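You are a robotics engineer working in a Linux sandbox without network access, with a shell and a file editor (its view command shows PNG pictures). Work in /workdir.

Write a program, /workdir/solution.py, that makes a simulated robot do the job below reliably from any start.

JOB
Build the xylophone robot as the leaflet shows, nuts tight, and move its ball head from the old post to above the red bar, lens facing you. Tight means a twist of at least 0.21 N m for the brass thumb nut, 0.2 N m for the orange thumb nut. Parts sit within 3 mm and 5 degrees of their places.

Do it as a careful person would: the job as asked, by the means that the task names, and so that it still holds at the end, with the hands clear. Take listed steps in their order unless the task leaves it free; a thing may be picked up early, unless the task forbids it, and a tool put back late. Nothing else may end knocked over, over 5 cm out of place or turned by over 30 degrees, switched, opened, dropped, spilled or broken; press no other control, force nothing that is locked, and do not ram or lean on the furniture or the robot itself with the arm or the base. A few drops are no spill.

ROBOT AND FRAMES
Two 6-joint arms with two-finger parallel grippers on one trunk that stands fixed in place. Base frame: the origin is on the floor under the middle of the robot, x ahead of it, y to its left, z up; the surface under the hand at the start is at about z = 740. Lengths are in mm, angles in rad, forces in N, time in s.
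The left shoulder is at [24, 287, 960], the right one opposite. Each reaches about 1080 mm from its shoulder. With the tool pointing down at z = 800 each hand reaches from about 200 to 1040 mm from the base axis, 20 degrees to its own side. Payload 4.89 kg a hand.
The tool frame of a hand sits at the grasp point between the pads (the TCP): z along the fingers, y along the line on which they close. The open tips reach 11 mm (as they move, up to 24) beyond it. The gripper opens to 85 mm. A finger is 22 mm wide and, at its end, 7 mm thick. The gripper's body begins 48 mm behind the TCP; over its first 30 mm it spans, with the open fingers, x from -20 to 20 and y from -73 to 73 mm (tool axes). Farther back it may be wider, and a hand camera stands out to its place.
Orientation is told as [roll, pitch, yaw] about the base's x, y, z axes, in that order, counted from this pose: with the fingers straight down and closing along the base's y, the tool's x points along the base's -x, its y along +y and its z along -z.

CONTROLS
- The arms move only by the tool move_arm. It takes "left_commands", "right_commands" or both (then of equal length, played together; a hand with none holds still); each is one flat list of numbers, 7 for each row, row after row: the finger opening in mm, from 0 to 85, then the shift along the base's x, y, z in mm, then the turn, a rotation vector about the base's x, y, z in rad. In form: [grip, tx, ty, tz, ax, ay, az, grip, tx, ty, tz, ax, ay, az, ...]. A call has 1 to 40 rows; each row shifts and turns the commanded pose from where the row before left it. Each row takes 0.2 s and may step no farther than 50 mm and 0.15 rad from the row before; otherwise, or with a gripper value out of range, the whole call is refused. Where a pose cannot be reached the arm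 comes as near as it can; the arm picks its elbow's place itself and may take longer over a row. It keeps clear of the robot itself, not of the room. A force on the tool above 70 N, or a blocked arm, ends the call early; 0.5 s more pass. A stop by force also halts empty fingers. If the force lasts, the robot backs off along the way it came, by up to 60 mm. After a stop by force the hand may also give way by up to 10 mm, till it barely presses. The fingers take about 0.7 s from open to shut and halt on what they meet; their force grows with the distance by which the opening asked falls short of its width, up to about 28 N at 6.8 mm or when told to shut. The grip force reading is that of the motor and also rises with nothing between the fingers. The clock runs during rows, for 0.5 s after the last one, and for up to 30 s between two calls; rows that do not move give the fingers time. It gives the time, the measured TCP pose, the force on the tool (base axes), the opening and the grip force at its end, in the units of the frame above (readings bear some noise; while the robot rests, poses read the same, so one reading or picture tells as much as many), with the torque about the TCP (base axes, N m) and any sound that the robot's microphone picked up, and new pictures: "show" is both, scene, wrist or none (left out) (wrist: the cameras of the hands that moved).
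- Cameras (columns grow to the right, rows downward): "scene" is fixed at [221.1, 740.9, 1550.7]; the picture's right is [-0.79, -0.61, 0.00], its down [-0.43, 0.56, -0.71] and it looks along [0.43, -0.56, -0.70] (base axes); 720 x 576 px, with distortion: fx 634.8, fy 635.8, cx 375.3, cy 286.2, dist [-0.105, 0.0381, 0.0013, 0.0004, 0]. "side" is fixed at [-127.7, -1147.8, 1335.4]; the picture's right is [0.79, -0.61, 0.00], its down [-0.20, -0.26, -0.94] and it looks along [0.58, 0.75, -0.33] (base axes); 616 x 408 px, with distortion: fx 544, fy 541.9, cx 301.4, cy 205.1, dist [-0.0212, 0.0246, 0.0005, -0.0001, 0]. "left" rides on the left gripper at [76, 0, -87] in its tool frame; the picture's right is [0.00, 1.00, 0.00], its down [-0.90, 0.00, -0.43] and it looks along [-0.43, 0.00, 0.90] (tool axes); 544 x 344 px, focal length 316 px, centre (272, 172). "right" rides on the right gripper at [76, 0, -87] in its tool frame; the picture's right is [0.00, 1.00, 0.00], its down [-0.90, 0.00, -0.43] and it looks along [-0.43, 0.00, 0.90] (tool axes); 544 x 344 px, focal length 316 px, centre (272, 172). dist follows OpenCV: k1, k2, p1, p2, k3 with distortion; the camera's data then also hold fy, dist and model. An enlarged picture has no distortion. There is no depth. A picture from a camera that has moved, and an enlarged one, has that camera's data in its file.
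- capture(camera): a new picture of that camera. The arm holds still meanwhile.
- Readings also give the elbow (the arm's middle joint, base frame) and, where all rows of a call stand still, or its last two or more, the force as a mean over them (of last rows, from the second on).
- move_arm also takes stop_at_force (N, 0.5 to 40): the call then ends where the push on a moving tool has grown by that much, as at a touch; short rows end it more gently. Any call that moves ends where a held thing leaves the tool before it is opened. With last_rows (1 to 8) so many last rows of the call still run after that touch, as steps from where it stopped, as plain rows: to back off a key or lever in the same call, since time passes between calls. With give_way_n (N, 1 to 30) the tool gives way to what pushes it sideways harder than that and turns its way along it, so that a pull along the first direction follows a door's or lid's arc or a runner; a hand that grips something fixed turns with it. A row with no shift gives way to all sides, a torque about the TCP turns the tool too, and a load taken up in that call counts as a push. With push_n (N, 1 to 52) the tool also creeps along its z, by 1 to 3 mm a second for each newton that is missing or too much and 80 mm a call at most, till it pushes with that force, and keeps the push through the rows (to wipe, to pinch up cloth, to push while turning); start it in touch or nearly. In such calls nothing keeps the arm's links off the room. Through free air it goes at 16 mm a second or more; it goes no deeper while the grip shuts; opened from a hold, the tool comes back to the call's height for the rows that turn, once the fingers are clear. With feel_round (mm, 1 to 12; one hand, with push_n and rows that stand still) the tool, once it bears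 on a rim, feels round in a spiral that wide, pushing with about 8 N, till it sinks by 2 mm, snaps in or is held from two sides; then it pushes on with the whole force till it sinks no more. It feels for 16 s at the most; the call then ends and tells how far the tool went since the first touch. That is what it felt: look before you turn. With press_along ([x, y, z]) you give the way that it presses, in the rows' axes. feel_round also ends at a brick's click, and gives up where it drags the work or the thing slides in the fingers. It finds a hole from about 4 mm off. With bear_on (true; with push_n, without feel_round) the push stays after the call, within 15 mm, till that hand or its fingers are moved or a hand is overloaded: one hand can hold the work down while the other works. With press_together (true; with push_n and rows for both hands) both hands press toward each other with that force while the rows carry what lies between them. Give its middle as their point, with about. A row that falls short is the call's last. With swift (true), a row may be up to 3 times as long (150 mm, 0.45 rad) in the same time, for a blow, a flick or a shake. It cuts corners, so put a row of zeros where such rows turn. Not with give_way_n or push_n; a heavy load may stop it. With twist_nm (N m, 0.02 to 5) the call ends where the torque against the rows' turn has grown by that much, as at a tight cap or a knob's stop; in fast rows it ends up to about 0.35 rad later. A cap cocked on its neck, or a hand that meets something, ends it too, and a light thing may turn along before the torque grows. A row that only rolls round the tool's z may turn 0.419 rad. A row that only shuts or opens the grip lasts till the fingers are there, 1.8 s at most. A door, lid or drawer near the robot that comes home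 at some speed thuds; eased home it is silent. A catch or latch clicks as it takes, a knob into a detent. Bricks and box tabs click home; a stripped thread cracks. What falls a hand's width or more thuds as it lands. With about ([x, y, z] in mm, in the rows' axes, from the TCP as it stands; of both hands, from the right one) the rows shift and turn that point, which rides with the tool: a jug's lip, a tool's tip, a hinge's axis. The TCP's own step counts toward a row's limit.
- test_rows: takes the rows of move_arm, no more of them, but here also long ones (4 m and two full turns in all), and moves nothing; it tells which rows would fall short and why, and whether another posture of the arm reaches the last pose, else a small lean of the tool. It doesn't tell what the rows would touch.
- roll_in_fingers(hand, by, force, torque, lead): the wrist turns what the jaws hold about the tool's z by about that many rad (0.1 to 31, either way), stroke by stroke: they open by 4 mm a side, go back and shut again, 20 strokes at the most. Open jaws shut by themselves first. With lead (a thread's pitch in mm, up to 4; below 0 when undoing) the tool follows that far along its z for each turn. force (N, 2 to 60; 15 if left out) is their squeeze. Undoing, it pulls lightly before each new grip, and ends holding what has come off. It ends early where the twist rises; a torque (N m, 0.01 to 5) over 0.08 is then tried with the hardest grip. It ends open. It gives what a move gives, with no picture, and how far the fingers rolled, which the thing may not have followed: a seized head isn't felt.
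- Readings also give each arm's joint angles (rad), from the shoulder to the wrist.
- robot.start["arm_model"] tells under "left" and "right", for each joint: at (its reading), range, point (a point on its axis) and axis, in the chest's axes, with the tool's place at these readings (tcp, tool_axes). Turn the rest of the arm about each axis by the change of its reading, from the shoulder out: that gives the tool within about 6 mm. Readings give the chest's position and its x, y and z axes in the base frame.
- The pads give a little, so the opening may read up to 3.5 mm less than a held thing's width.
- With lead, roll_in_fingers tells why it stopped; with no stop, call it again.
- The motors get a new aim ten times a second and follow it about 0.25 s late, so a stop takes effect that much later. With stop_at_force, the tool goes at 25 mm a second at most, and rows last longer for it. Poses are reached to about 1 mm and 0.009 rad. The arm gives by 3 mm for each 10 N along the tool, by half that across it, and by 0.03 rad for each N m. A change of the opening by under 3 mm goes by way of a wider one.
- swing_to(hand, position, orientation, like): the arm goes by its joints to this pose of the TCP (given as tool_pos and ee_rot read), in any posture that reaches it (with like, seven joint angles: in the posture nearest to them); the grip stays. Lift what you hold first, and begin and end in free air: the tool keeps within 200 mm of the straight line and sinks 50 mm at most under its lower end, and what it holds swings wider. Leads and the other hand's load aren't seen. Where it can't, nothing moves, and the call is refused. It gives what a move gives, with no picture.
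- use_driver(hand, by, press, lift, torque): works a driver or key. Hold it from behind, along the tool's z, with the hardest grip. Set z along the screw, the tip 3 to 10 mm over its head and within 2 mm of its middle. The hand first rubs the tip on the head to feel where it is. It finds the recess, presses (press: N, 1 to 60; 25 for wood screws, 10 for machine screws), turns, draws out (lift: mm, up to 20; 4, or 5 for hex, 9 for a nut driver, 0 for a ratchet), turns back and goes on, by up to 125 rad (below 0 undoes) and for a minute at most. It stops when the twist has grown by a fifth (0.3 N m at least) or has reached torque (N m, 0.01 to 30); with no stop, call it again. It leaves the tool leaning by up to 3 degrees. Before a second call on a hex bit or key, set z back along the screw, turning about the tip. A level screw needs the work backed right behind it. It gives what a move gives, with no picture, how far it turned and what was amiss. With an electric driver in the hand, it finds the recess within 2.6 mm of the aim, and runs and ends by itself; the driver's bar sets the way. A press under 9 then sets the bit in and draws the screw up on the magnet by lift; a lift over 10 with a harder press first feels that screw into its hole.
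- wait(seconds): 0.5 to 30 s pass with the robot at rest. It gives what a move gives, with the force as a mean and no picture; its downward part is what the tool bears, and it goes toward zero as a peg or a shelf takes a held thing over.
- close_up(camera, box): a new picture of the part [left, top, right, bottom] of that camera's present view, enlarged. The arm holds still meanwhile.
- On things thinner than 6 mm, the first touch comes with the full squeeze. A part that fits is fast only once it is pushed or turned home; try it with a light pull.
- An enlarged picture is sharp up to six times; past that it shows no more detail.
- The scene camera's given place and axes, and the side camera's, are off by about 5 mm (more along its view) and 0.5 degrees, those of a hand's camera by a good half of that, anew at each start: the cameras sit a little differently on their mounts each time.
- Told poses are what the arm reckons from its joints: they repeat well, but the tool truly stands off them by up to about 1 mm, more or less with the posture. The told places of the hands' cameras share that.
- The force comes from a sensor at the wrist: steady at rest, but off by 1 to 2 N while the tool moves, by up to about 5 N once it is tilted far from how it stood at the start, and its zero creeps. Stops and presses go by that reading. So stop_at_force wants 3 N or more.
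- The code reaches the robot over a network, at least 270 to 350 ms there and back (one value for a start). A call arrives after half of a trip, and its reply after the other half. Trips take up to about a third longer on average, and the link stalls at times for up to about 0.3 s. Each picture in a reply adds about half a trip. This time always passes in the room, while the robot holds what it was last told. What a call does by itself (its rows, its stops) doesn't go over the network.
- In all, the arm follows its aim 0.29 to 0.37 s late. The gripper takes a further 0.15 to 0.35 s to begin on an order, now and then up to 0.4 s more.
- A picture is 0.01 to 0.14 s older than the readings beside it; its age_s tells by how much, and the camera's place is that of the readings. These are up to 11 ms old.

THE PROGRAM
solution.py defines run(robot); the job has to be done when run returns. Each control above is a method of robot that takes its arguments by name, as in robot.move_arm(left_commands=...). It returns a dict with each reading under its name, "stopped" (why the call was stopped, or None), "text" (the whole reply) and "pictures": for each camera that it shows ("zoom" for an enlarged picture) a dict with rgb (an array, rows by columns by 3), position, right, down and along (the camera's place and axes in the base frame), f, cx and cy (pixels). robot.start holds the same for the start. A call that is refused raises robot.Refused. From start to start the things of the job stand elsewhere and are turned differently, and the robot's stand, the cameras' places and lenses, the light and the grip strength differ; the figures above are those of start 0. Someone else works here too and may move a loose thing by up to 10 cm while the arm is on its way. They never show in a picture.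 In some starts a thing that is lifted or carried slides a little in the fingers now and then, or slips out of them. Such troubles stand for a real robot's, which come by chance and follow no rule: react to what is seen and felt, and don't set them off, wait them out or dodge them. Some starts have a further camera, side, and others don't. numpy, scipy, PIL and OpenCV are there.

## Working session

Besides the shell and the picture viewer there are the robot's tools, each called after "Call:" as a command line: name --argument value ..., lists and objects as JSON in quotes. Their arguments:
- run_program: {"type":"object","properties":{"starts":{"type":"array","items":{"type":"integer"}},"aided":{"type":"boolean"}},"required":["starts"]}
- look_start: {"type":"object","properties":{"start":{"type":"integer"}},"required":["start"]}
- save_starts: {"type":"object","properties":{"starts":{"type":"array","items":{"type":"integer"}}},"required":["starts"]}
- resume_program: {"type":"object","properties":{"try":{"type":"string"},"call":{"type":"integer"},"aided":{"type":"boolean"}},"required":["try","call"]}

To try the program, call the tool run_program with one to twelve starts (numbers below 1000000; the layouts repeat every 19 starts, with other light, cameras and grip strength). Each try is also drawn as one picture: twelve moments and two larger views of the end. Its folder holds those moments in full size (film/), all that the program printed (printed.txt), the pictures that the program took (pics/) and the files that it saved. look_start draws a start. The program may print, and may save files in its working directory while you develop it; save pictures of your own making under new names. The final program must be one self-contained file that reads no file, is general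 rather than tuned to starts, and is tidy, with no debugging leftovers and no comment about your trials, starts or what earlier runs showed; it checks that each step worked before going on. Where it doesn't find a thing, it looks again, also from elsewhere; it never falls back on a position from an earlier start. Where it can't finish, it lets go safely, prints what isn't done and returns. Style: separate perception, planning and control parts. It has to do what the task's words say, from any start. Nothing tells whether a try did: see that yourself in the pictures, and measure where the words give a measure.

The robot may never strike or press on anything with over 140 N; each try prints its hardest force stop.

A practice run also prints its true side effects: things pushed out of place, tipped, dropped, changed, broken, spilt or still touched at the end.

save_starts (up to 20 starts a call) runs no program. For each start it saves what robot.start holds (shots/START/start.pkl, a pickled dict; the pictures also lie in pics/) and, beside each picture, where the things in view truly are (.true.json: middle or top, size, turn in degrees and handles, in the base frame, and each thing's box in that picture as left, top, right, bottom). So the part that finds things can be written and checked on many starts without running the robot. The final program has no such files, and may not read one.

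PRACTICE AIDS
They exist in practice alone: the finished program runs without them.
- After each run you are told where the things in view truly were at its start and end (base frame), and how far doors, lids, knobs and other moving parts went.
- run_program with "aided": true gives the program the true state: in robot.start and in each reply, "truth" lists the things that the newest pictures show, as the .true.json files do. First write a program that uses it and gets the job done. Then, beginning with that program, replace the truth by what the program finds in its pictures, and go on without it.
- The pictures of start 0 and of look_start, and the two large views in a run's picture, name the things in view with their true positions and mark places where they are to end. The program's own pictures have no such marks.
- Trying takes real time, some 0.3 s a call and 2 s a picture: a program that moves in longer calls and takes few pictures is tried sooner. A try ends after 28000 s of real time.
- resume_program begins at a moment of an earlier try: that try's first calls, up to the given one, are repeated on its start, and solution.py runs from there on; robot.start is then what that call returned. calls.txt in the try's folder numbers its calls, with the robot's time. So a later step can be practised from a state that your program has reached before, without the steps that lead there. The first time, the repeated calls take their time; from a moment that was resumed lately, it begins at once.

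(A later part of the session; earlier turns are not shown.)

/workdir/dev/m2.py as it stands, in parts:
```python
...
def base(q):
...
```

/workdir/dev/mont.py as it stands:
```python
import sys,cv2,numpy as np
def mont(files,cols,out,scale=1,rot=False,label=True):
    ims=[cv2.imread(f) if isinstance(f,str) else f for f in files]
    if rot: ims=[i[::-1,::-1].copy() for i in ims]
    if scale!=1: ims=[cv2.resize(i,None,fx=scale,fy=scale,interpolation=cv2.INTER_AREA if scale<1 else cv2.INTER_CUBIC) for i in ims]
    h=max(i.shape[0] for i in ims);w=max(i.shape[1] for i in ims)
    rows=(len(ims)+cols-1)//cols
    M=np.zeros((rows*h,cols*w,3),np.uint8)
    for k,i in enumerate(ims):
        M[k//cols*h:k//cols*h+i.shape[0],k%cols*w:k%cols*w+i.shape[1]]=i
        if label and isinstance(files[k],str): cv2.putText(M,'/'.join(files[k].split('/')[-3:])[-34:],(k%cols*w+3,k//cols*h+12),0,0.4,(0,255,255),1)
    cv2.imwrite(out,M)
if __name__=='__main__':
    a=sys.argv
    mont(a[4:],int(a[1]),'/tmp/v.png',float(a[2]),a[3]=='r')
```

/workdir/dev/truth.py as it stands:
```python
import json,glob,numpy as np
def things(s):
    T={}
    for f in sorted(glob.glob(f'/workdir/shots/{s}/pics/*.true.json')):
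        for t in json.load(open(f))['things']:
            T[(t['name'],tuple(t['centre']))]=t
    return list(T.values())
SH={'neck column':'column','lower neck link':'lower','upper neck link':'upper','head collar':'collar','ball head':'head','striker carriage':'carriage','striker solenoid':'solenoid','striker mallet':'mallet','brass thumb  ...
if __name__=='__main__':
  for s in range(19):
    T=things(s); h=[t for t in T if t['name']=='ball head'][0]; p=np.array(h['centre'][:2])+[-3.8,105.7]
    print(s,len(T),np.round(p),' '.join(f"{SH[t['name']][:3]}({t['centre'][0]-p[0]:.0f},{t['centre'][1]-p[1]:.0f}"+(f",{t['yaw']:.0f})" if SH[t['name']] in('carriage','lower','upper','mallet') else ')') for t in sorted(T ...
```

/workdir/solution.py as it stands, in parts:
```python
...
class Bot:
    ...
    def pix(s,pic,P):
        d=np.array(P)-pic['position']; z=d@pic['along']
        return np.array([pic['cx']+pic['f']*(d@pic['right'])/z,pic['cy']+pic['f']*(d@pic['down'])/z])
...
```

```bash
mkdir -p /workdir/dev/src; cd /workdir/dev/src
cat > 1_geometry.py <<'E'
"""Builds the xylophone robot of the leaflet and moves its ball head over the red bar.

Perception fits edge models of the parts to the hand cameras' pictures, planning picks grasps
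and paths that are in reach and clear of everything seen, and control carries them out by feel.
Places are given in the bench frame: its origin is on the table under the xylophone's square
post, x points from the bars toward the beam, z up. Lengths are in mm, angles in rad.
"""
import functools
import itertools
from collections import namedtuple

import cv2
import numpy as np
from numpy.linalg import inv, norm
from scipy.optimize import least_squares
from scipy.spatial import ConvexHull
from scipy.spatial.transform import Rotation

# ======================================================================================
# Geometry
# ======================================================================================

X, Y, Z = np.eye(3)
PI = np.pi


def pose(place=(0, 0, 0), yaw=0.0, pitch=0.0, roll=0.0):
    T = np.eye(4)
    T[:3, :3] = Rotation.from_euler("xyz", (roll, pitch, yaw)).as_matrix()
    T[:3, 3] = place
    return T


def nudge(six):
    """The pose made of a shift and a rotation vector."""
    T = np.eye(4)
    T[:3, :3] = Rotation.from_rotvec(six[3:]).as_matrix()
    T[:3, 3] = six[:3]
    return T


def from_axes(place, y, z):
    T = np.eye(4)
    T[:3] = np.column_stack([np.cross(y, z), y, z, place])
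    return T


def apply(T, points):
    return points @ T[:3, :3].T + T[:3, 3]


def shifted(T, by):
    moved = T.copy()
    moved[:3, 3] += by
    return moved


def turn_between(A, B):
    return Rotation.from_matrix(B[:3, :3] @ A[:3, :3].T).as_rotvec()


def unit(v):
    return v / norm(v, axis=-1, keepdims=True)


def grid(*axes):
    return np.stack(np.meshgrid(*axes, indexing="ij"), -1).reshape(-1, len(axes))


def span(half, step):
    """Values from -half to half, zero among them."""
    count = int(round(half / step))
    return np.arange(-count, count + 1) * step


def rectangle(length, width, middle=(0, 0), yaw=0.0):
    corners = np.array([[1, 1], [-1, 1], [-1, -1], [1, -1]]) * [length / 2, width / 2]
    return corners @ pose(yaw=yaw)[:2, :2].T + middle


def circle(radius, middle=(0, 0), sides=32):
    angles = np.arange(sides) * 2 * PI / sides
    return radius * np.column_stack([np.cos(angles), np.sin(angles)]) + middle


def rounded_rectangle(length, width, radius, middle):
    arc = circle(radius, sides=12)
    corners = rectangle(length - 2 * radius, width - 2 * radius, middle)
    return np.concatenate([c + np.roll(arc, -3 * k, 0)[:4] for k, c in enumerate(corners)])


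def at_height(outline, z):
    return np.column_stack([outline, np.full(len(outline), z)])


def ring_about_x(radius, x, z=0.0, sides=32):
    return at_height(circle(radius, (0, z), sides), x)[:, [2, 0, 1]]


def box_corners(xs, ys, zs):
    return grid(xs, ys, zs).astype(float)


class Shape:
    """A rigid thing: the edges that a camera sees on it, and the convex solids that it fills."""

    def __init__(self):
        self.segments, self.tubes, self.balls, self.solids = [], [], [], []
        self._samples = {}

    def loop(self, points):
        self.segments += list(zip(points, np.roll(points, -1, 0)))
        return self

    def solid(self, points):
        self.solids.append(ConvexHull(points))
        return self

    def prism(self, outline, low, high, top=None, corners=True):
        below, above = at_height(outline, low), at_height(outline if top is None else top, high)
        if top is None:
            self.loop(below)
        if corners:
            self.segments += list(zip(below, above))
        return self.loop(above).solid(np.r_[below, above])

    def cylinder(self, radius, low, high, middle=(0, 0), ends=True):
        rim = circle(radius, middle, 16)
        self.tubes.append((np.r_[middle, low], np.r_[middle, high], radius))
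        if ends:
            self.loop(at_height(circle(radius, middle), low))
            self.loop(at_height(circle(radius, middle), high))
        return self.solid(np.r_[at_height(rim, low), at_height(rim, high)])

    def ball(self, middle, radius, flat=np.inf):
        self.balls.append((np.array(middle, float), radius))
        levels = np.maximum(radius * np.sin(np.linspace(-1.3, 1.3, 7)), -flat)
        rings = [at_height(circle(np.sqrt(radius**2 - z**2), sides=12), z) for z in levels]
        return self.solid(np.concatenate(rings) + middle)

    @functools.cached_property
    def faces(self):
        """For each solid, its planes as rows of an outward normal and an offset."""
        return [np.unique(hull.equations.round(4), axis=0) for hull in self.solids]

    @functools.cached_property
    def _stacked(self):
        return np.concatenate(self.faces), np.cumsum([0] + [len(f) for f in self.faces[:-1]])

    @functools.cached_property
    def corners(self):
        return np.concatenate([hull.points[hull.vertices] for hull in self.solids])

    @functools.cached_property
    def middle(self):
        return (self.corners.min(0) + self.corners.max(0)) / 2

    @functools.cached_property
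    def radius(self):
        return norm(self.corners - self.middle, axis=1).max()

    def skin(self, step):
        """Points spread over the surface, the corners among them."""
        points = [self.corners]
        for hull in self.solids:
            for triangle in hull.points[hull.simplices]:
                count = int(norm(triangle - np.roll(triangle, 1, 0), axis=1).max() / step) + 1
                weights = grid(range(count + 1), range(count + 1)) / count
                weights = weights[weights.sum(1) < 1.001]
                points.append(triangle[0] + weights @ (triangle[1:] - triangle[0]))
        points = np.concatenate(points)
        return points[np.unique(np.round(points / step), axis=0, return_index=True)[1]]

    def distance(self, points):
        """How far each point is outside, at the least; below zero inside."""
        planes, starts = self._stacked
        return np.maximum.reduceat(points @ planes[:, :3].T + planes[:, 3], starts, 1).min(1)

    def hides(self, points, eye):
        planes, starts = self._stacked
        here = points @ planes[:, :3].T + planes[:, 3] + 0.15
        gain = planes[:, :3] @ eye + planes[:, 3] + 0.15 - here + 1e-9
        crossing = -here / gain
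        enter = np.maximum.reduceat(np.where(gain < 0, crossing, 0), starts, 1)
        leave = np.minimum.reduceat(np.where(gain > 0, crossing, 1), starts, 1)
        hidden = (np.maximum(enter, 0) < np.minimum(leave, 1)).any(1)
        for middle, radius in self.balls:
            rays = unit(eye - points)
            ahead = ((middle - points) * rays).sum(1)
            miss = norm(points + ahead[:, None] * rays - middle, axis=1)
            hidden |= (ahead > 0) & (miss < radius - 0.2)
        return hidden

    def outline(self, eye, step):
        """Points on the edges and silhouettes that are seen from eye, with their tangents."""
        if step not in self._samples:
            self._samples[step] = sample_segments(self.segments, step)
        pieces = [self._samples[step]]
        for a, b, radius in self.tubes:
            along = unit(b - a)
            toward = eye - a - along * (along @ (eye - a))
            ratio = radius / max(norm(toward), radius)
            if ratio < 1:
                toward = unit(toward)
                side = np.sqrt(1 - ratio**2) * np.cross(along, toward)
                offsets = radius * np.array([ratio * toward + side, ratio * toward - side])
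                pieces += [sample_segments([(a + o, b + o)], step) for o in offsets]
        for middle, radius in self.balls:
            toward, ratio = unit(eye - middle), radius / norm(eye - middle)
            plane = from_axes(middle, unit(np.cross(toward, (0.6, 0.8, 0))), toward)
            rim = at_height(circle(1, sides=max(8, int(2 * PI * radius / step))), 0)
            points = apply(plane, radius * (rim * np.sqrt(1 - ratio**2) + ratio * Z))
            pieces.append((points, np.cross(Z, rim) @ plane[:3, :3].T))
        points, tangents = (np.concatenate(column) for column in zip(*pieces))
        seen = ~self.hides(points, eye)
        return points[seen], tangents[seen]


def sample_segments(segments, step):
    starts, ends = np.array(segments, float).reshape(-1, 2, 3).transpose(1, 0, 2)
    lengths = norm(ends - starts, axis=1)
    stations = np.arange(step / 2, lengths.sum(), step)
    index = np.searchsorted(np.cumsum(lengths), stations)
    tangents = unit(ends - starts)[index]
    return ends[index] - tangents * (np.cumsum(lengths)[index] - stations)[:, None], tangents


class Body:
    """A thing of the catalogue at a pose."""

    def __init__(self, kind, T, fixed=False):
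        self.kind, self.T, self.fixed = kind, T, fixed

    @property
    def shape(self):
        return SHAPES[self.kind]

    @property
    def middle(self):
        return apply(self.T, self.shape.middle)


E
cat > 2_catalogue.py <<'E'
# ======================================================================================
# Catalogue: the gripper, the kit, and where the leaflet puts each part
# ======================================================================================

CAMERA_MOUNT = from_axes((76.35, 0, -86.4), Y, (-np.sin(0.4448), 0, np.cos(0.4448)))
CAMERA_MOUNT = CAMERA_MOUNT @ pose(yaw=PI / 2)
FOCAL, PICTURE = 316.0, np.array([544, 344])
LINK = 84.85  # from a link's hole to its stud or peg
TENONS = [(2.2, y) for y in (99.0, 165.0, 231.0)]
RED_BAR = np.array([-114.0, 0.0, 32.0])
TABLE = np.array([[-490.0, -600.0], [300.0, 735.0]])
HEAD_AT_START = pose((4, -105.8, 66), yaw=PI / 2)


def fingertip(opening):
    """How far the fingertips reach beyond the TCP."""
    return -32.65 + np.sqrt(57.15**2 - (opening / 2 - 5.4) ** 2)


@functools.lru_cache(None)
def fingers(opening):
    shape, tip, inner = Shape(), fingertip(opening), opening / 2
    for side in (-1, 1):
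        def slab(half_width, near, far, z):
            return box_corners((-half_width, half_width), (side * near, side * far), (z,))

        shape.solid(np.r_[slab(11, inner, inner + 7, tip), slab(11, inner, inner + 7, tip - 38)])
        shape.solid(np.r_[slab(7, inner + 7, inner + 10, tip - 4),
                          slab(8, inner + 1, inner + 14, tip - 9),
                          slab(8, inner + 1, inner + 17, tip - 38)])
        shape.solid(np.r_[slab(15, inner + 2, inner + 16, tip - 34),
                          slab(19, inner + 1, inner + 35, tip - 42),
                          slab(19, 6, min(75, inner + 62), tip - 78)])
    return shape


def hand_back():
    """The palm, the wrist and the camera."""
    shape = Shape().solid(np.r_[box_corners((-20, 20), (-20, 20), (-48,)),
                                box_corners((-30, 30), (-64, 64), (-85,))])
    shape.cylinder(44, -160, -85).cylinder(55, -300, -160)
    shape.solid(box_corners((40, 100), (-21, 21), (-124, -81)))
    return shape.solid(box_corners((-54, -30), (-15, 15), (-124, -85)))


def stud(shape, radius, low, high, middle=(0, 0)):
    shape.cylinder(radius, low, high - 1, middle, ends=False)
    return shape.loop(at_height(circle(radius - 1, middle), high))


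def peg(shape, size, low, high, middle=(0, 0), yaw=0.0, chamfer=1.2, taper=2.0):
    """A square or oblong pin with a chamfered end."""
    outline = rectangle(*size, middle, yaw)
    top = rectangle(*np.subtract(size, 2 * chamfer), middle, yaw)
    return shape.prism(outline, low, high - taper).prism(outline, high - taper, high, top)


def xylophone():
    shape = Shape().solid(box_corners((-186, 42), (-134, 268), (0, 6)))
    shape.solid(box_corners((-30.1, 35.6), (-127, 259), (0, 39.1)))
    shape.segments += [((x, -115, 39.1), (x, 245, 39.1)) for x in (-30.1, 35.6)]
    shape.solid(np.r_[box_corners((-157, -71), (-112,), (6, 32)),
                      box_corners((-178, -50), (244,), (6, 32))])
    for nail in grid((-141.85, -86.1), 32.86 * np.arange(-3, 8)):
        shape.loop(at_height(circle(2, nail, 12), 33))
    for middle in TENONS:
        peg(shape, (32, 14), 39.1, 48.5, middle)
    stud(peg(shape, (10, 10), 39.1, 106.1, yaw=PI / 4), 3.95, 106.1, 120)
    old_post = HEAD_AT_START[:2, 3]
    shape.cylinder(12.9, 39.1, 66, old_post, ends=False)
    return shape.solid(box_corners((-4, 4), (-4, 4), (66, 80)) + np.r_[old_post, 0])


def leaflet():
    sheet = np.array([[0, 210, 1], [148, 210, 258], [148, -210, 258], [0, -210, 1]], float)
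    return Shape().loop(sheet).solid(np.r_[sheet, box_corners((0, 192), (-210, 210), (0,))])


def rack():
    shape = Shape()
    for side in (-1, 1):
        shape.prism(rectangle(9.8, 169.5, (40 * side, 0)), 0, 16.3)
        shape.prism(rectangle(70, 9.3, (0, 30.8 * side)), 0, 4, corners=False)
    return shape


def carriage():
    shape = Shape().prism(rectangle(61, 28), 0, 31).loop(at_height(rectangle(33, 15), 0))
    return shape.loop(at_height(circle(9.7, (16.5, 0)), 31)).loop(ring_about_x(4.5, -30.5, 23))


def solenoid():
    shape = Shape().cylinder(9, 0, 35).cylinder(3, 36, 40.5)
    return shape.loop(at_height(circle(9), 17)).loop(at_height(circle(9), 31))


def mallet():
    """Its origin is at the tip, which points along x."""
    shape = Shape().ball((-114.3, 0, 0), 11).loop(ring_about_x(2.2, 0, sides=12))
    shape.tubes.append((-104 * X, -1.5 * X, 3.0))
    return shape.solid(np.r_[ring_about_x(3, -104, sides=8), ring_about_x(3, -1, sides=8)])


def sleeve(radius, height, bore):
    shape = Shape().cylinder(radius, 0, height)
    return shape.loop(at_height(circle(bore), 0)).loop(at_height(circle(bore), height))


def thumb_nut(radius, bore):
    shape = Shape().cylinder(0.98 * radius, 4, 15).cylinder(0.6 * radius, 0, 4, ends=False)
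    return shape.loop(at_height(circle(bore), 0)).loop(at_height(circle(bore), 15))


def link():
    """Its origin is under its hole, and it points along x."""
    shape = Shape().prism(rounded_rectangle(117, 28, 5.5, (LINK / 2, 0)), 0, 12, corners=False)
    hole = rectangle(10.8, 10.8)
    return shape.loop(at_height(hole, 0)).loop(at_height(hole, 12))


def ball_head():
    """Its origin is under its socket, and its lens looks along x."""
    shape = Shape().ball((0, 0, 23), 28, flat=23).loop(at_height(rectangle(9, 9), 0))
    shape.loop(at_height(circle(23.5), 38.6)).loop(at_height(circle(22.5), 40))
    shape.loop(ring_about_x(13, 24.9, 23)).loop(ring_about_x(9, 31, 23))
    shape.tubes.append((np.array([24.8, 0, 23]), np.array([29.5, 0, 23]), 13.0))
    return shape.solid(np.r_[ring_about_x(13, 24.8, 23, 16), ring_about_x(13, 30.5, 23, 16)])


SHAPES = {
    "xylophone": xylophone(),
    "leaflet": leaflet(),
    "rack": rack(),
    "carriage": carriage(),
    "solenoid": solenoid(),
    "mallet": mallet(),
    "column": sleeve(16, 55, 7.5),
    "collar": sleeve(14, 12, 6.1),
    "brass nut": thumb_nut(15, 4.25),
    "orange nut": thumb_nut(13, 3.25),
    "lower link": stud(peg(link(), (10, 10), 12, 23, (LINK, 0), 0, 2, 3), 3, 23, 36, (LINK, 0)),
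    "upper link": peg(link(), (8, 8), 12, 37, (LINK, 0), PI / 4, 1),
    "head": ball_head(),
}
HAND_BACK = hand_back()


E
cat > 3_perception.py <<'E'
# ======================================================================================
# Perception
# ======================================================================================

HEADINGS = 8  # edge directions told apart
Fit = namedtuple("Fit", "T support seen")


def told_pose(picture):
    axes = np.column_stack([picture[name] for name in ("right", "down", "along")])
    return nudge(np.r_[picture["position"], Rotation.from_matrix(axes).as_rotvec()])


class View:
    """A picture, the pose of its camera, and the known shapes that may hide things in it."""

    def __init__(self, picture, camera, tool, blockers):
        self.rgb, self.camera, self.tool, self.blockers = picture["rgb"], camera, tool, blockers
        self.told = told_pose(picture)
        self.focal = picture["f"]
        self.centre = np.array([picture["cx"], picture["cy"]]) - 0.5
        self.size = np.array(self.rgb.shape[1::-1])
        self.smooth = cv2.GaussianBlur(self.rgb.astype(np.float32), (0, 0), 0.7)
        self.grain = np.median(norm(np.diff(self.smooth, axis=1), axis=2))
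        self._edge_maps = {}

    @property
    def eye(self):
        return self.camera[:3, 3]

    def local(self, points):
        return (points - self.eye) @ self.camera[:3, :3]

    def project(self, points):
        local = self.local(points)
        return self.centre + self.focal * local[..., :2] / np.maximum(local[..., 2:], 1)

    def on_level(self, pixels, z):
        """Where the rays of these pixels meet the height z."""
        rays = at_height((pixels - self.centre) / self.focal, 1) @ self.camera[:3, :3].T
        return self.eye + rays * (z - self.eye[2]) / rays[:, 2:]

    def grain_size(self, point):
        """The width of a pixel at this point."""
        return max(self.local(point)[2], 1) / self.focal

    @functools.cached_property
    def depth(self):
        """For each pixel, how far it is to the nearest blocker."""
        depth = np.full(self.size[::-1] // 2, 1e4, np.float32)
        pixels = grid(*(2 * np.arange(n) + 0.5 for n in depth.shape))[:, ::-1]
        rays = at_height((pixels - self.centre) / self.focal, 1).reshape(*depth.shape, 3)
        for shape, T in self.blockers:
            relative = inv(T) @ self.camera
            for hull, planes in zip(shape.solids, shape.faces):
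                corners = self.project(apply(T, hull.points)) / 2
                low = np.clip(corners.min(0) - 1, 0, self.size // 2).astype(int)
                high = np.clip(corners.max(0) + 2, 0, self.size // 2).astype(int)
                window = np.s_[low[1]:high[1], low[0]:high[0]]
                gain = rays[window] @ (planes[:, :3] @ relative[:3, :3]).T + 1e-9
                crossing = -(planes[:, :3] @ relative[:3, 3] + planes[:, 3]) / gain
                enter = np.where(gain < 0, crossing, 0).max(2)
                hit = (enter > 0) & (enter < np.where(gain > 0, crossing, 1e4).min(2))
                depth[window] = np.where(hit, np.minimum(depth[window], enter), depth[window])
        return cv2.erode(depth, np.ones((3, 3)))

    def shows(self, points):
        pixels, distance = self.project(points), self.local(points)[:, 2]
        inside = ((pixels > 3) & (pixels < self.size - 4)).all(1) & (distance > 30)
        u, v = (pixels.clip(0, self.size - 1) / 2).astype(int).T
        return inside & (distance < self.depth[v, u] + 2 + 6 * distance / self.focal)

    def outline(self, shape, T, step):
        """The edge points that this view shows of a shape, and their normals in the picture."""
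        points, tangents = shape.outline(apply(inv(T), self.eye), step)
        placed = apply(T, points)
        along = self.project(placed + 0.1 * tangents @ T[:3, :3].T) - self.project(placed)
        shown = self.shows(placed)
        return points[shown], unit(along[shown] + 1e-9)[:, ::-1] * [1, -1]

    def edge_map(self, shrink):
        """For each heading, how edge-like each pixel of the shrunk picture is, from 0 to 1."""
        if shrink not in self._edge_maps:
            image = cv2.GaussianBlur(self.smooth, (0, 0), 0.4 * shrink)[::shrink, ::shrink]
            image = np.log(image + 25)
            du, dv = (cv2.Sobel(image, -1, *order, scale=1 / 8) for order in ((1, 0), (0, 1)))
            slopes = np.array([norm(du * np.cos(a) + dv * np.sin(a), axis=2)
                               for a in np.arange(HEADINGS) * PI / HEADINGS], np.float32)
            floor = 1.5 * np.median(slopes)
            edges = (slopes - 1.5 * np.roll(slopes, HEADINGS // 2, 0) - floor).clip(0)
            edges /= edges + floor + 0.015
            spread = [cv2.blur(cv2.dilate(layer, np.ones((3, 3))), (3, 3)) for layer in edges]
            self._edge_maps[shrink] = (np.array(spread) * 2 + edges) / 3
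        return self._edge_maps[shrink]

    def scores(self, shape, T, shifts, coarseness):
        """How well the picture's edges bear out a shape at T moved by each of the shifts."""
        points, normals = self.outline(shape, T, round(max(2, shape.radius / 7)))
        if len(points) < 12:
            return np.zeros(len(shifts))
        shrink = max(1, round(coarseness / 2 / self.grain_size(apply(T, shape.middle))))
        edges = self.edge_map(shrink)
        headings = np.round(np.arctan2(normals[:, 1], normals[:, 0]) * HEADINGS / PI).astype(int)
        x, y, z = (np.add.outer(a, b, dtype=np.float32) for a, b in
                   zip((shifts @ self.camera[:3, :3]).T, self.local(apply(T, points)).T))
        zoom, centre = np.float32(self.focal / shrink) / z, self.centre / shrink + 0.5
        u = (x * zoom + float(centre[0])).astype(int).clip(0, edges.shape[2] - 1)
        v = (y * zoom + float(centre[1])).astype(int).clip(0, edges.shape[1] - 1)
        return edges[headings % HEADINGS, v, u].sum(1) / (len(points) + 6)

    def nearest_edges(self, pixels, normals, reach):
        """For each pixel, the offset along its normal of the likeliest edge, or nan."""
        steps = span(reach + 1.5, 0.5)
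        tangents = normals[:, ::-1] * [1, -1]
        profile = 0
        for side in (-1.5, 0, 1.5):
            spots = (pixels + side * tangents)[:, None] + steps[:, None] * normals[:, None]
            profile += cv2.remap(self.smooth, spots.astype(np.float32), None, cv2.INTER_CUBIC,
                                 borderMode=cv2.BORDER_REPLICATE) / 3
        slope = norm(profile[:, 2:] - profile[:, :-2], axis=2)
        before, here, after, steps = slope[:, :-2], slope[:, 1:-1], slope[:, 2:], steps[2:-2]
        peaks = (here > before) & (here >= after) & (here > 1.5 + 1.5 * self.grain)
        merit = np.where(peaks, np.sqrt(here) * np.exp(-0.5 * (steps / reach) ** 2), 0)
        best = np.arange(len(pixels)), merit.argmax(1)
        bend = np.minimum(before[best] - 2 * here[best] + after[best], -1e-6)
        offsets = steps[best[1]] + 0.25 * (before[best] - after[best]) / bend
        return np.where(merit[best] > 0, offsets, np.nan)

    def matches(self, shape, T, reach):
        """Model points with the picture's edge points and normals, found within reach mm."""
        size = self.grain_size(apply(T, shape.middle))
        points, normals = self.outline(shape, T, 1.0 if size < 0.6 else 2.0)
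        if not len(points):
            return points, normals, normals, 0
        pixels = self.project(apply(T, points))
        offsets = self.nearest_edges(pixels, normals, max(1.5, reach / size))
        found = np.isfinite(offsets)
        edges = pixels + offsets[:, None] * normals
        return points[found], edges[found], normals[found], len(points)


def refine(shape, T, views, slack, axes=np.eye(4), reaches=(3, 2, 1.2, 0.7, 0.5)):
    """Pulls a pose onto the pictures' edges; slack is how far it may be off along and about axes."""
    start, free = T, np.flatnonzero(slack)
    stiffness = 1 / np.array(slack, float)[free] ** 2
    change, support, seen = np.zeros(6), 0, 0
    pivot = shifted(axes, apply(T, shape.middle) - axes[:3, 3])
    for reach in reaches:
        matches = [view.matches(shape, T, reach) for view in views]
        seen = sum(match[3] for match in matches)
        for _ in range(3):
            system, pull, support = np.diag(stiffness), stiffness * change[free], 0
            for view, (points, edges, normals, _) in zip(views, matches):
                placed = apply(T, points)
                local, size = view.local(placed), view.grain_size(apply(T, shape.middle))
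                errors = ((view.project(placed) - edges) * normals).sum(1)
                slope = np.column_stack([normals, -(normals * local[:, :2]).sum(1) / local[:, 2]])
                slope = (slope * view.focal / local[:, 2:]) @ view.camera[:3, :3].T @ pivot[:3, :3]
                arms = apply(inv(pivot), placed) - change[:3]
                jacobian = np.column_stack([slope, np.cross(arms, slope)])[:, free]
                weights = 1 / (1 + (errors / max(0.5, reach / size / 3)) ** 2)
                weights *= 100 / (len(points) + 30) / (1 + (0.15 / size) ** 2)
                system += jacobian.T @ (weights[:, None] * jacobian)
                pull += jacobian.T @ (weights * errors)
                support += (abs(errors) < max(0.8, 0.45 / size)).sum()
            change[free] -= np.linalg.solve(system, pull)
            T = pivot @ nudge(change) @ inv(pivot) @ start
    return Fit(T, support / (seen + 5), seen)


def best_of(shape, views, poses, shifts, coarseness):
    """The pose and shift, of those given, that the views bear out best."""
    table = np.array([sum(view.scores(shape, T, shifts, coarseness) for view in views)
                      for T in poses])
    row, column = np.unravel_index(table.argmax(), table.shape)
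    return shifted(poses[row], shifts[column])


def turned(shape, T, axis, angles):
    """The poses of a shape turned about its middle."""
    pivot = pose(apply(T, shape.middle))
    return [pivot @ nudge(np.r_[0, 0, 0, angle * axis]) @ inv(pivot) @ T for angle in angles]


def find_red_bar(view, table_height):
    """A first guess of the bench frame, from a view that is placed in the robot's frame."""
    red, green, blue = view.smooth.transpose(2, 0, 1)
    mask = (red > 2.1 * green) & (red > 1.9 * blue) & (green < 1.35 * blue + 8) & (red > 70)
    count, labels = cv2.connectedComponents(mask.astype(np.uint8))
    for label in range(1, count):
        pixels = np.argwhere(labels == label)[:, ::-1]
        points = view.on_level(pixels, table_height + RED_BAR[2])
        variances, axes = np.linalg.eigh(np.cov(points[:, :2].T, bias=True))
        width, length = np.sqrt(12 * variances.clip(0))
        if 17 < width < 32 and 88 < length < 110:
            yaw = np.arctan(axes[1, 1] / axes[0, 1])
            return pose(points.mean(0), yaw) @ pose(-RED_BAR)
    return None


def calibrate(views, frame, mount):
    """The bench frame and the camera's error on its mount that best explain views of the base."""
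    shape = SHAPES["xylophone"]

    def place_cameras(x):
        new_frame, new_mount = frame @ pose(x[:3], x[3] / 200), mount @ nudge(x[4:10] / scale)
        for view, jitter in zip(views, x[10:].reshape(-1, 3)):
            view.camera = shifted(inv(new_frame) @ view.told @ new_mount, jitter)
        return new_frame, new_mount

    def errors(x):
        place_cameras(x)
        misses = [((view.project(points) - edges) * normals).sum(1)
                  for view, (points, edges, normals, _) in zip(views, matches)]
        robust = np.arcsinh(np.concatenate(misses) / 0.3)
        return np.r_[0.25 * robust, x[:10] / 5, x[10:] / 0.3]

    scale, x = np.array([1, 1, 1, 300, 300, 300]), np.zeros(10 + 3 * len(views))
    place_cameras(x)
    poses = []
    for view in views:
        T = best_of(shape, [view], [np.eye(4)], grid(span(7, 1), span(7, 1), [0]), 1.5)
        poses.append(refine(shape, T, [view], (3, 3, 3, 0.01, 0.01, 0.02)).T)
    for _ in range(2):
        matches = [view.matches(shape, T, 0.7) for view, T in zip(views, poses)]
        x = least_squares(errors, x, method="lm").x
        frame_and_mount, poses = place_cameras(x), [np.eye(4)] * len(views)
    support = refine(shape, np.eye(4), views, [0.01] * 3 + [0] * 3, reaches=[0.7]).support
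    return (*frame_and_mount, support)


E
cat > ../build.py <<'E'
import glob,sys
src=''.join(open(f).read() for f in sorted(glob.glob('/workdir/dev/src/[0-9]_*.py'))).rstrip()+'\n'
open('/workdir/dev/sol.py','w').write(src)
if len(sys.argv)>1:
    extra=''.join('\n\n'+open(f).read() for f in sys.argv[1:] if f!='final')
    open('/workdir/solution.py','w').write(src+extra)
print(src.count('\n'),'lines')
E
cd /workdir; python3 dev/build.py; cat > dev/t1.py <<'E'
import sys,pickle,time; sys.path.insert(0,'dev')
from sol import *
from mont import mont
def load(f,frame,mount=np.eye(4),extra=[]):
    d=pickle.load(open(f,'rb')); p=d['pic']; told=told_pose(p); tool=inv(frame)@told@inv(CAMERA_MOUNT)
    return View(p,inv(frame)@told@mount,tool,[(fingers(round(d['w'])),tool)]+extra)
def draw(v,items,scale=1,depth=False):
    im=v.rgb[:,:,::-1].copy()
    if depth:
        m=cv2.resize((v.depth<9000).astype(np.uint8),None,fx=2,fy=2,interpolation=cv2.INTER_NEAREST)>0; im[m]=im[m]//2+[0,0,100]
    im=cv2.resize(im,None,fx=scale,fy=scale,interpolation=cv2.INTER_CUBIC)
    for sh,T,*c in items:
        P,_=v.outline(sh,T,max(0.5,round(4*v.grain_size(apply(T,sh.middle))/scale,1)))
        for u in (v.project(apply(T,P))+.5)*scale-.5: cv2.circle(im,(int(round(u[0]*16)),int(round(u[1]*16))),10,c[0] if c else (0,255,0),-1,cv2.LINE_AA,4)
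    return im
if __name__=='__main__':
  for s in range(19):
    d=pickle.load(open(f'shots/{s}/start.pkl','rb')); o=[]
    for h in('left','right'):
        p=d['pictures'][h]; v=View(p,told_pose(p),None,[]); F=find_red_bar(v,740)
        o.append(None if F is None else np.round(np.r_[F[:2,3],np.degrees(np.arctan2(F[1,0],F[0,0]))],1))
    print(s,*o)
  F=pose((738,-113,740),0.01); out=[]
  for h in('left','right'):
    for k in ('a','full'):
        vs=[load(f'runs/007_start0/{h}{i}_{k}.pkl',F) for i in range(5)]
        t=time.time(); fr,m,sup=calibrate(vs,F,np.eye(4)); print(h,k,np.round(fr[:3,3],2),round(fr[1,0],4),np.round(m[:3,3],2),np.round(Rotation.from_matrix(m[:3,:3]).as_rotvec(),4),round(sup,2),round(time.time()-t,1))
        if k=='a': out+=[draw(v,[(SHAPES['xylophone'],np.eye(4))]) for v in vs[:3]]
  out+=[draw(load(f'runs/007_start0/gown{w}.pkl',F),[],depth=True) for w in(6,30,85)]
  mont(out,3,'/tmp/v.png',1.1)
E
python3 dev/t1.py
```

```text
618 lines
0 [ 731.  -121.7   -1.1] [ 7.311e+02 -1.134e+02  5.000e-01]
1 [ 7.816e+02 -7.170e+01 -5.000e-01] [ 7.834e+02 -6.550e+01  4.000e-01]
2 [ 7.362e+02  3.290e+01 -7.000e-01] [7.317e+02 3.800e+01 2.000e-01]
3 [ 7.319e+02 -1.193e+02 -6.000e-01] [ 7.342e+02 -1.163e+02  4.000e-01]
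4 [ 7.819e+02 -7.180e+01 -6.000e-01] [ 7.814e+02 -7.200e+01 -2.000e-01]
5 None None
6 [782.   29.9  -0.9] None
7 [ 7.349e+02 -6.120e+01 -1.000e-01] None
8 None None
9 [784.5 -64.5  -1.1] [ 7.829e+02 -6.540e+01  5.000e-01]
10 None None
11 None [ 7.307e+02 -1.181e+02  4.000e-01]
12 None [ 7.335e+02 -1.171e+02 -1.000e-01]
13 [ 7.307e+02 -2.320e+01 -4.000e-01] [ 7.325e+02 -1.780e+01  1.000e-01]
14 None [ 7.275e+02 -1.980e+01  2.000e-01]
15 None [7.767e+02 8.400e+01 5.000e-01]
16 [ 7.348e+02 -1.940e+01 -6.000e-01] [ 7.291e+02 -1.400e+01  3.000e-01]
17 [833.9 -16.   -1.2] None
18 None None
left a [ 734.1  -117.    740.83] 0.0029 [-2.07 -3.76 -0.3 ] [-0.0129  0.011  -0.0041] 0.76 1.1
left full [ 736.1  -115.47  739.73] 0.0022 [0.04 0.19 1.28] [-0.0021  0.0075 -0.0042] 0.87 1.4
right a [ 733.45 -114.82  739.56] 0.0067 [-0.52 -2.72  1.27] [-0.0055  0.0024 -0.0066] 0.74 0.8
right full [ 735.9  -115.15  740.84] -0.0002 [0.38 0.85 2.71] [-0.0027 -0.0017 -0.0018] 0.86 1.5
```

```bash
cd /workdir; python3 - <<'E'
import re
s=open('dev/src/3_perception.py').read()
a=s.index('    red, green, blue = view.smooth'); b=s.index('def calibrate')
s=s[:a]+'''    red, green, blue = view.smooth.transpose(2, 0, 1)
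    for ratio in (2.2, 2.0, 1.8, 1.65, 1.5):
        mask = (red > ratio * green) & (green < 1.4 * blue + 8) & (red > 70)
        count, labels = cv2.connectedComponents(mask.astype(np.uint8))
        for label in np.flatnonzero(np.bincount(labels.ravel())[1:] > 150) + 1:
            points = view.on_level(np.argwhere(labels == label)[:, ::-1], table_height + RED_BAR[2])
            variances, axes = np.linalg.eigh(np.cov(points[:, :2].T))
            width, length = np.sqrt(12 * variances)
            if 19 < width < 32 and 90 < length < 110:
                yaw = np.arctan(axes[1, 1] / axes[0, 1])
                return pose(points.mean(0), yaw) @ pose(-RED_BAR)
    return None


'''+s[b:]
s=s.replace('count, labels = cv2.connectedComponents(mask.astype(np.uint8))','labels = cv2.connectedComponents(mask.astype(np.uint8))[1]')
open('dev/src/3_perception.py','w').write(s)
E
python3 dev/build.py; sed -i 's/^def load/np.set_printoptions(suppress=True,linewidth=200)\ndef load/' dev/t1.py; python3 dev/t1.py
```

```text
618 lines
0 [ 735.1 -121.7   -1.1] [ 731.1 -113.5    0.4]
1 [781.6 -71.4  -0.4] [783.2 -65.4   0.4]
2 [736.4  32.7  -0.9] [731.2  37.8   0.2]
3 [ 733.4 -117.5    0.1] [ 734.  -116.2    0.4]
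4 [781.4 -71.5  -0.5] [780.9 -71.9  -0.2]
5 [781.1 -19.7  -0.5] None
6 [785.6  26.4  -3. ] None
7 [737.4 -61.7  -0.4] None
8 None None
9 [784.3 -64.4  -1. ] [783.1 -65.4   0.5]
10 [735.5 -14.   -0.8] None
11 None [ 730.9 -118.3    0.3]
12 None [ 733.5 -117.2   -0.1]
13 [730.3 -23.5  -0.6] [732.1 -17.6   0.3]
14 None [727.7 -19.8   0.2]
15 None [776.6  84.1   0.6]
16 [735.7 -19.5  -0.7] [728.8 -13.9   0.3]
17 [834.1 -15.7  -1.4] [827.  181.8  -1. ]
18 None [728.9 -53.5  -2.4]
left a [ 734.1  -117.    740.83] 0.0029 [-2.07 -3.76 -0.3 ] [-0.0129  0.011  -0.0041] 0.76 1.0
left full [ 736.1  -115.47  739.73] 0.0022 [0.04 0.19 1.28] [-0.0021  0.0075 -0.0042] 0.87 1.3
right a [ 733.45 -114.82  739.56] 0.0067 [-0.52 -2.72  1.27] [-0.0055  0.0024 -0.0066] 0.74 0.8
right full [ 735.9  -115.15  740.84] -0.0002 [0.38 0.85 2.71] [-0.0027 -0.0017 -0.0018] 0.86 1.4
```

View /tmp/v.png

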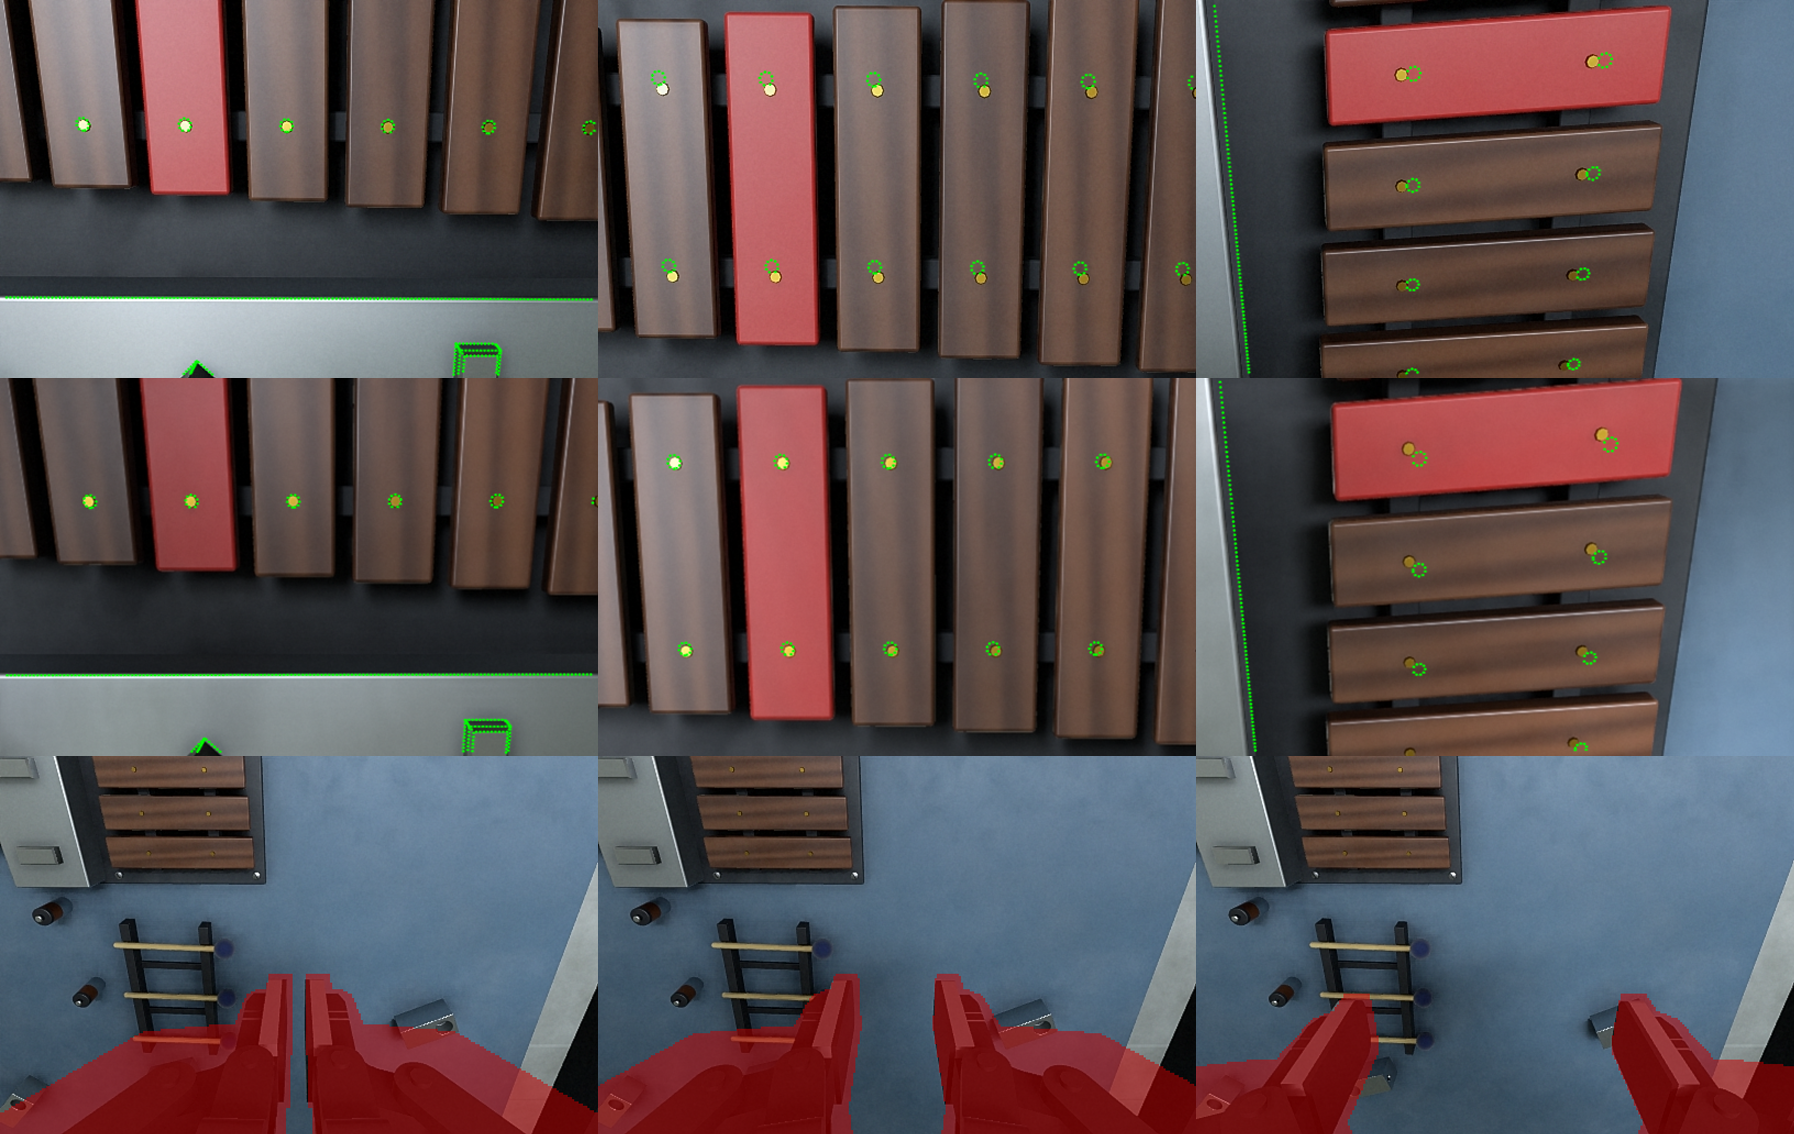

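```bash
cd /workdir; cat > /tmp/r.py <<'E'
import sys,pickle; sys.path.insert(0,'dev')
from t1 import *
from truth import things
ims=[]
for s in (0,4,5,6,7,8,10,11,12,14,17,18):
    d=pickle.load(open(f'shots/{s}/start.pkl','rb')); hh=[t for t in things(s) if t['name']=='ball head'][0]; F=pose(np.r_[np.array(hh['centre'][:2])+[-3.8,105.7],740])
    for h in('left','right'):
        p=d['pictures'][h]; v=View(p,inv(F)@told_pose(p),None,[])
        u=v.project(np.array([[-114,0,32],[-114,33,32],[-114,-33,32.]])).astype(int).clip(0,[543,343])
        print(s,h,[v.smooth[b,a].round().astype(int).tolist() for a,b in u])
E
python3 /tmp/r.py
```

```text
0 left [[189, 76, 75], [106, 83, 72], [107, 81, 68]]
0 right [[199, 60, 57], [119, 81, 58], [85, 57, 43]]
4 left [[234, 78, 66], [125, 82, 60], [133, 87, 63]]
4 right [[204, 71, 63], [100, 70, 54], [119, 85, 65]]
5 left [[254, 117, 94], [175, 128, 91], [182, 131, 92]]
5 right [[234, 77, 58], [154, 101, 61], [119, 77, 48]]
6 left [[248, 102, 88], [154, 116, 86], [160, 118, 88]]
6 right [[220, 75, 63], [143, 99, 66], [127, 89, 61]]
7 left [[255, 103, 91], [175, 127, 96], [127, 90, 68]]
7 right [[211, 68, 60], [136, 92, 63], [116, 79, 56]]
8 left [[162, 119, 92], [162, 119, 92], [162, 119, 92]]
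8 right [[255, 92, 80], [153, 102, 73], [168, 115, 82]]
10 left [[254, 120, 99], [200, 143, 98], [161, 113, 79]]
10 right [[225, 89, 74], [157, 111, 72], [124, 88, 61]]
11 left [[221, 79, 65], [124, 89, 64], [217, 77, 63]]
11 right [[203, 64, 47], [117, 76, 48], [120, 80, 52]]
12 left [[108, 85, 71], [111, 87, 73], [108, 85, 71]]
12 right [[204, 67, 56], [119, 85, 59], [110, 80, 58]]
14 left [[132, 99, 71], [132, 99, 71], [132, 99, 71]]
14 right [[205, 63, 48], [103, 65, 39], [125, 83, 54]]
17 left [[244, 92, 82], [164, 117, 87], [138, 100, 76]]
17 right [[221, 68, 59], [137, 93, 64], [113, 75, 53]]
18 left [[251, 113, 99], [166, 121, 90], [143, 103, 78]]
18 right [[255, 87, 72], [163, 107, 71], [158, 106, 73]]
```

```bash
cd /workdir; cat > /tmp/r.py <<'E'
import sys,pickle; sys.path.insert(0,'dev')
from t1 import *
for s in range(19):
    d=pickle.load(open(f'shots/{s}/start.pkl','rb'))
    for h in('left','right'):
        p=d['pictures'][h]; view=View(p,told_pose(p),None,[])
        red, green, blue = view.smooth.transpose(2, 0, 1)
        mask = (red > 1.9 * green) & (green < 1.4 * blue + 8) & (red > 0.65*np.percentile(red[red>1.9*green],80) if (red>1.9*green).any() else False)
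        labels = cv2.connectedComponents(mask.astype(np.uint8))[1]; o=[]
        for label in np.flatnonzero(np.bincount(labels.ravel())[1:] > 150) + 1:
            points = view.on_level(np.argwhere(labels == label)[:, ::-1], 772)
            variances, axes = np.linalg.eigh(np.cov(points[:, :2].T))
            o.append((np.round(np.sqrt(12 * variances)).tolist(),np.round(points.mean(0)[:2]+[114,0]).tolist(),round(float(np.degrees(np.arctan(axes[1, 1] / axes[0, 1]))),1)))
        print(s,h,o,end=' | ')
    print()
E
python3 /tmp/r.py
```

```text
0 left [([26.0, 99.0], [731.0, -120.0], -0.3)] | 0 right [([27.0, 101.0], [731.0, -114.0], 0.1)] | 
1 left [([27.0, 100.0], [783.0, -71.0], -0.1)] | 1 right [([27.0, 100.0], [784.0, -66.0], 0.2)] | 
2 left [([27.0, 101.0], [737.0, 34.0], -0.4)] | 2 right [([27.0, 101.0], [732.0, 38.0], 0.0)] | 
3 left [([27.0, 101.0], [732.0, -119.0], 0.1)] | 3 right [([27.0, 100.0], [734.0, -117.0], 0.3)] | 
4 left [([27.0, 103.0], [783.0, -71.0], -0.5)] | 4 right [([26.0, 98.0], [783.0, -71.0], -0.2)] | 
5 left [([27.0, 99.0], [782.0, -19.0], -1.0)] | 5 right [([27.0, 100.0], [778.0, -14.0], 0.1)] | 
6 left [([27.0, 100.0], [782.0, 31.0], -0.3)] | 6 right [([27.0, 100.0], [785.0, 33.0], -0.1)] | 
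7 left [([26.0, 99.0], [734.0, -61.0], 0.0)] | 7 right [([27.0, 100.0], [729.0, -66.0], 0.3)] | 
8 left [] | 8 right [([27.0, 99.0], [780.0, -169.0], 0.1)] | 
9 left [([27.0, 103.0], [787.0, -63.0], -0.3)] | 9 right [([27.0, 101.0], [784.0, -66.0], 0.3)] | 
10 left [([27.0, 92.0], [740.0, -12.0], -2.2)] | 10 right [([27.0, 99.0], [730.0, -15.0], 0.5)] | 
11 left [([22.0, 80.0], [753.0, -117.0], -8.6)] | 11 right [([27.0, 102.0], [732.0, -119.0], 0.1)] | 
12 left [([5.0, 65.0], [716.0, 27.0], 0.7)] | 12 right [([26.0, 100.0], [734.0, -117.0], -0.2)] | 
13 left [([27.0, 100.0], [731.0, -22.0], -0.1)] | 13 right [([27.0, 99.0], [733.0, -18.0], 0.2)] | 
14 left [([3.0, 85.0], [723.0, 128.0], 0.6)] | 14 right [([27.0, 100.0], [728.0, -20.0], -0.1)] | 
15 left [([12.0, 39.0], [820.0, 103.0], -14.4)] | 15 right [([27.0, 100.0], [777.0, 83.0], 0.2)] | 
16 left [([26.0, 99.0], [734.0, -18.0], -0.5)] | 16 right [([27.0, 100.0], [729.0, -14.0], -0.2)] | 
17 left [([26.0, 99.0], [835.0, -14.0], -1.0)] | 17 right [([27.0, 56.0], [814.0, -16.0], 1.1)] | 
18 left [([27.0, 99.0], [737.0, -120.0], -1.8)] | 18 right [([27.0, 100.0], [730.0, -118.0], 0.3)] | 
```

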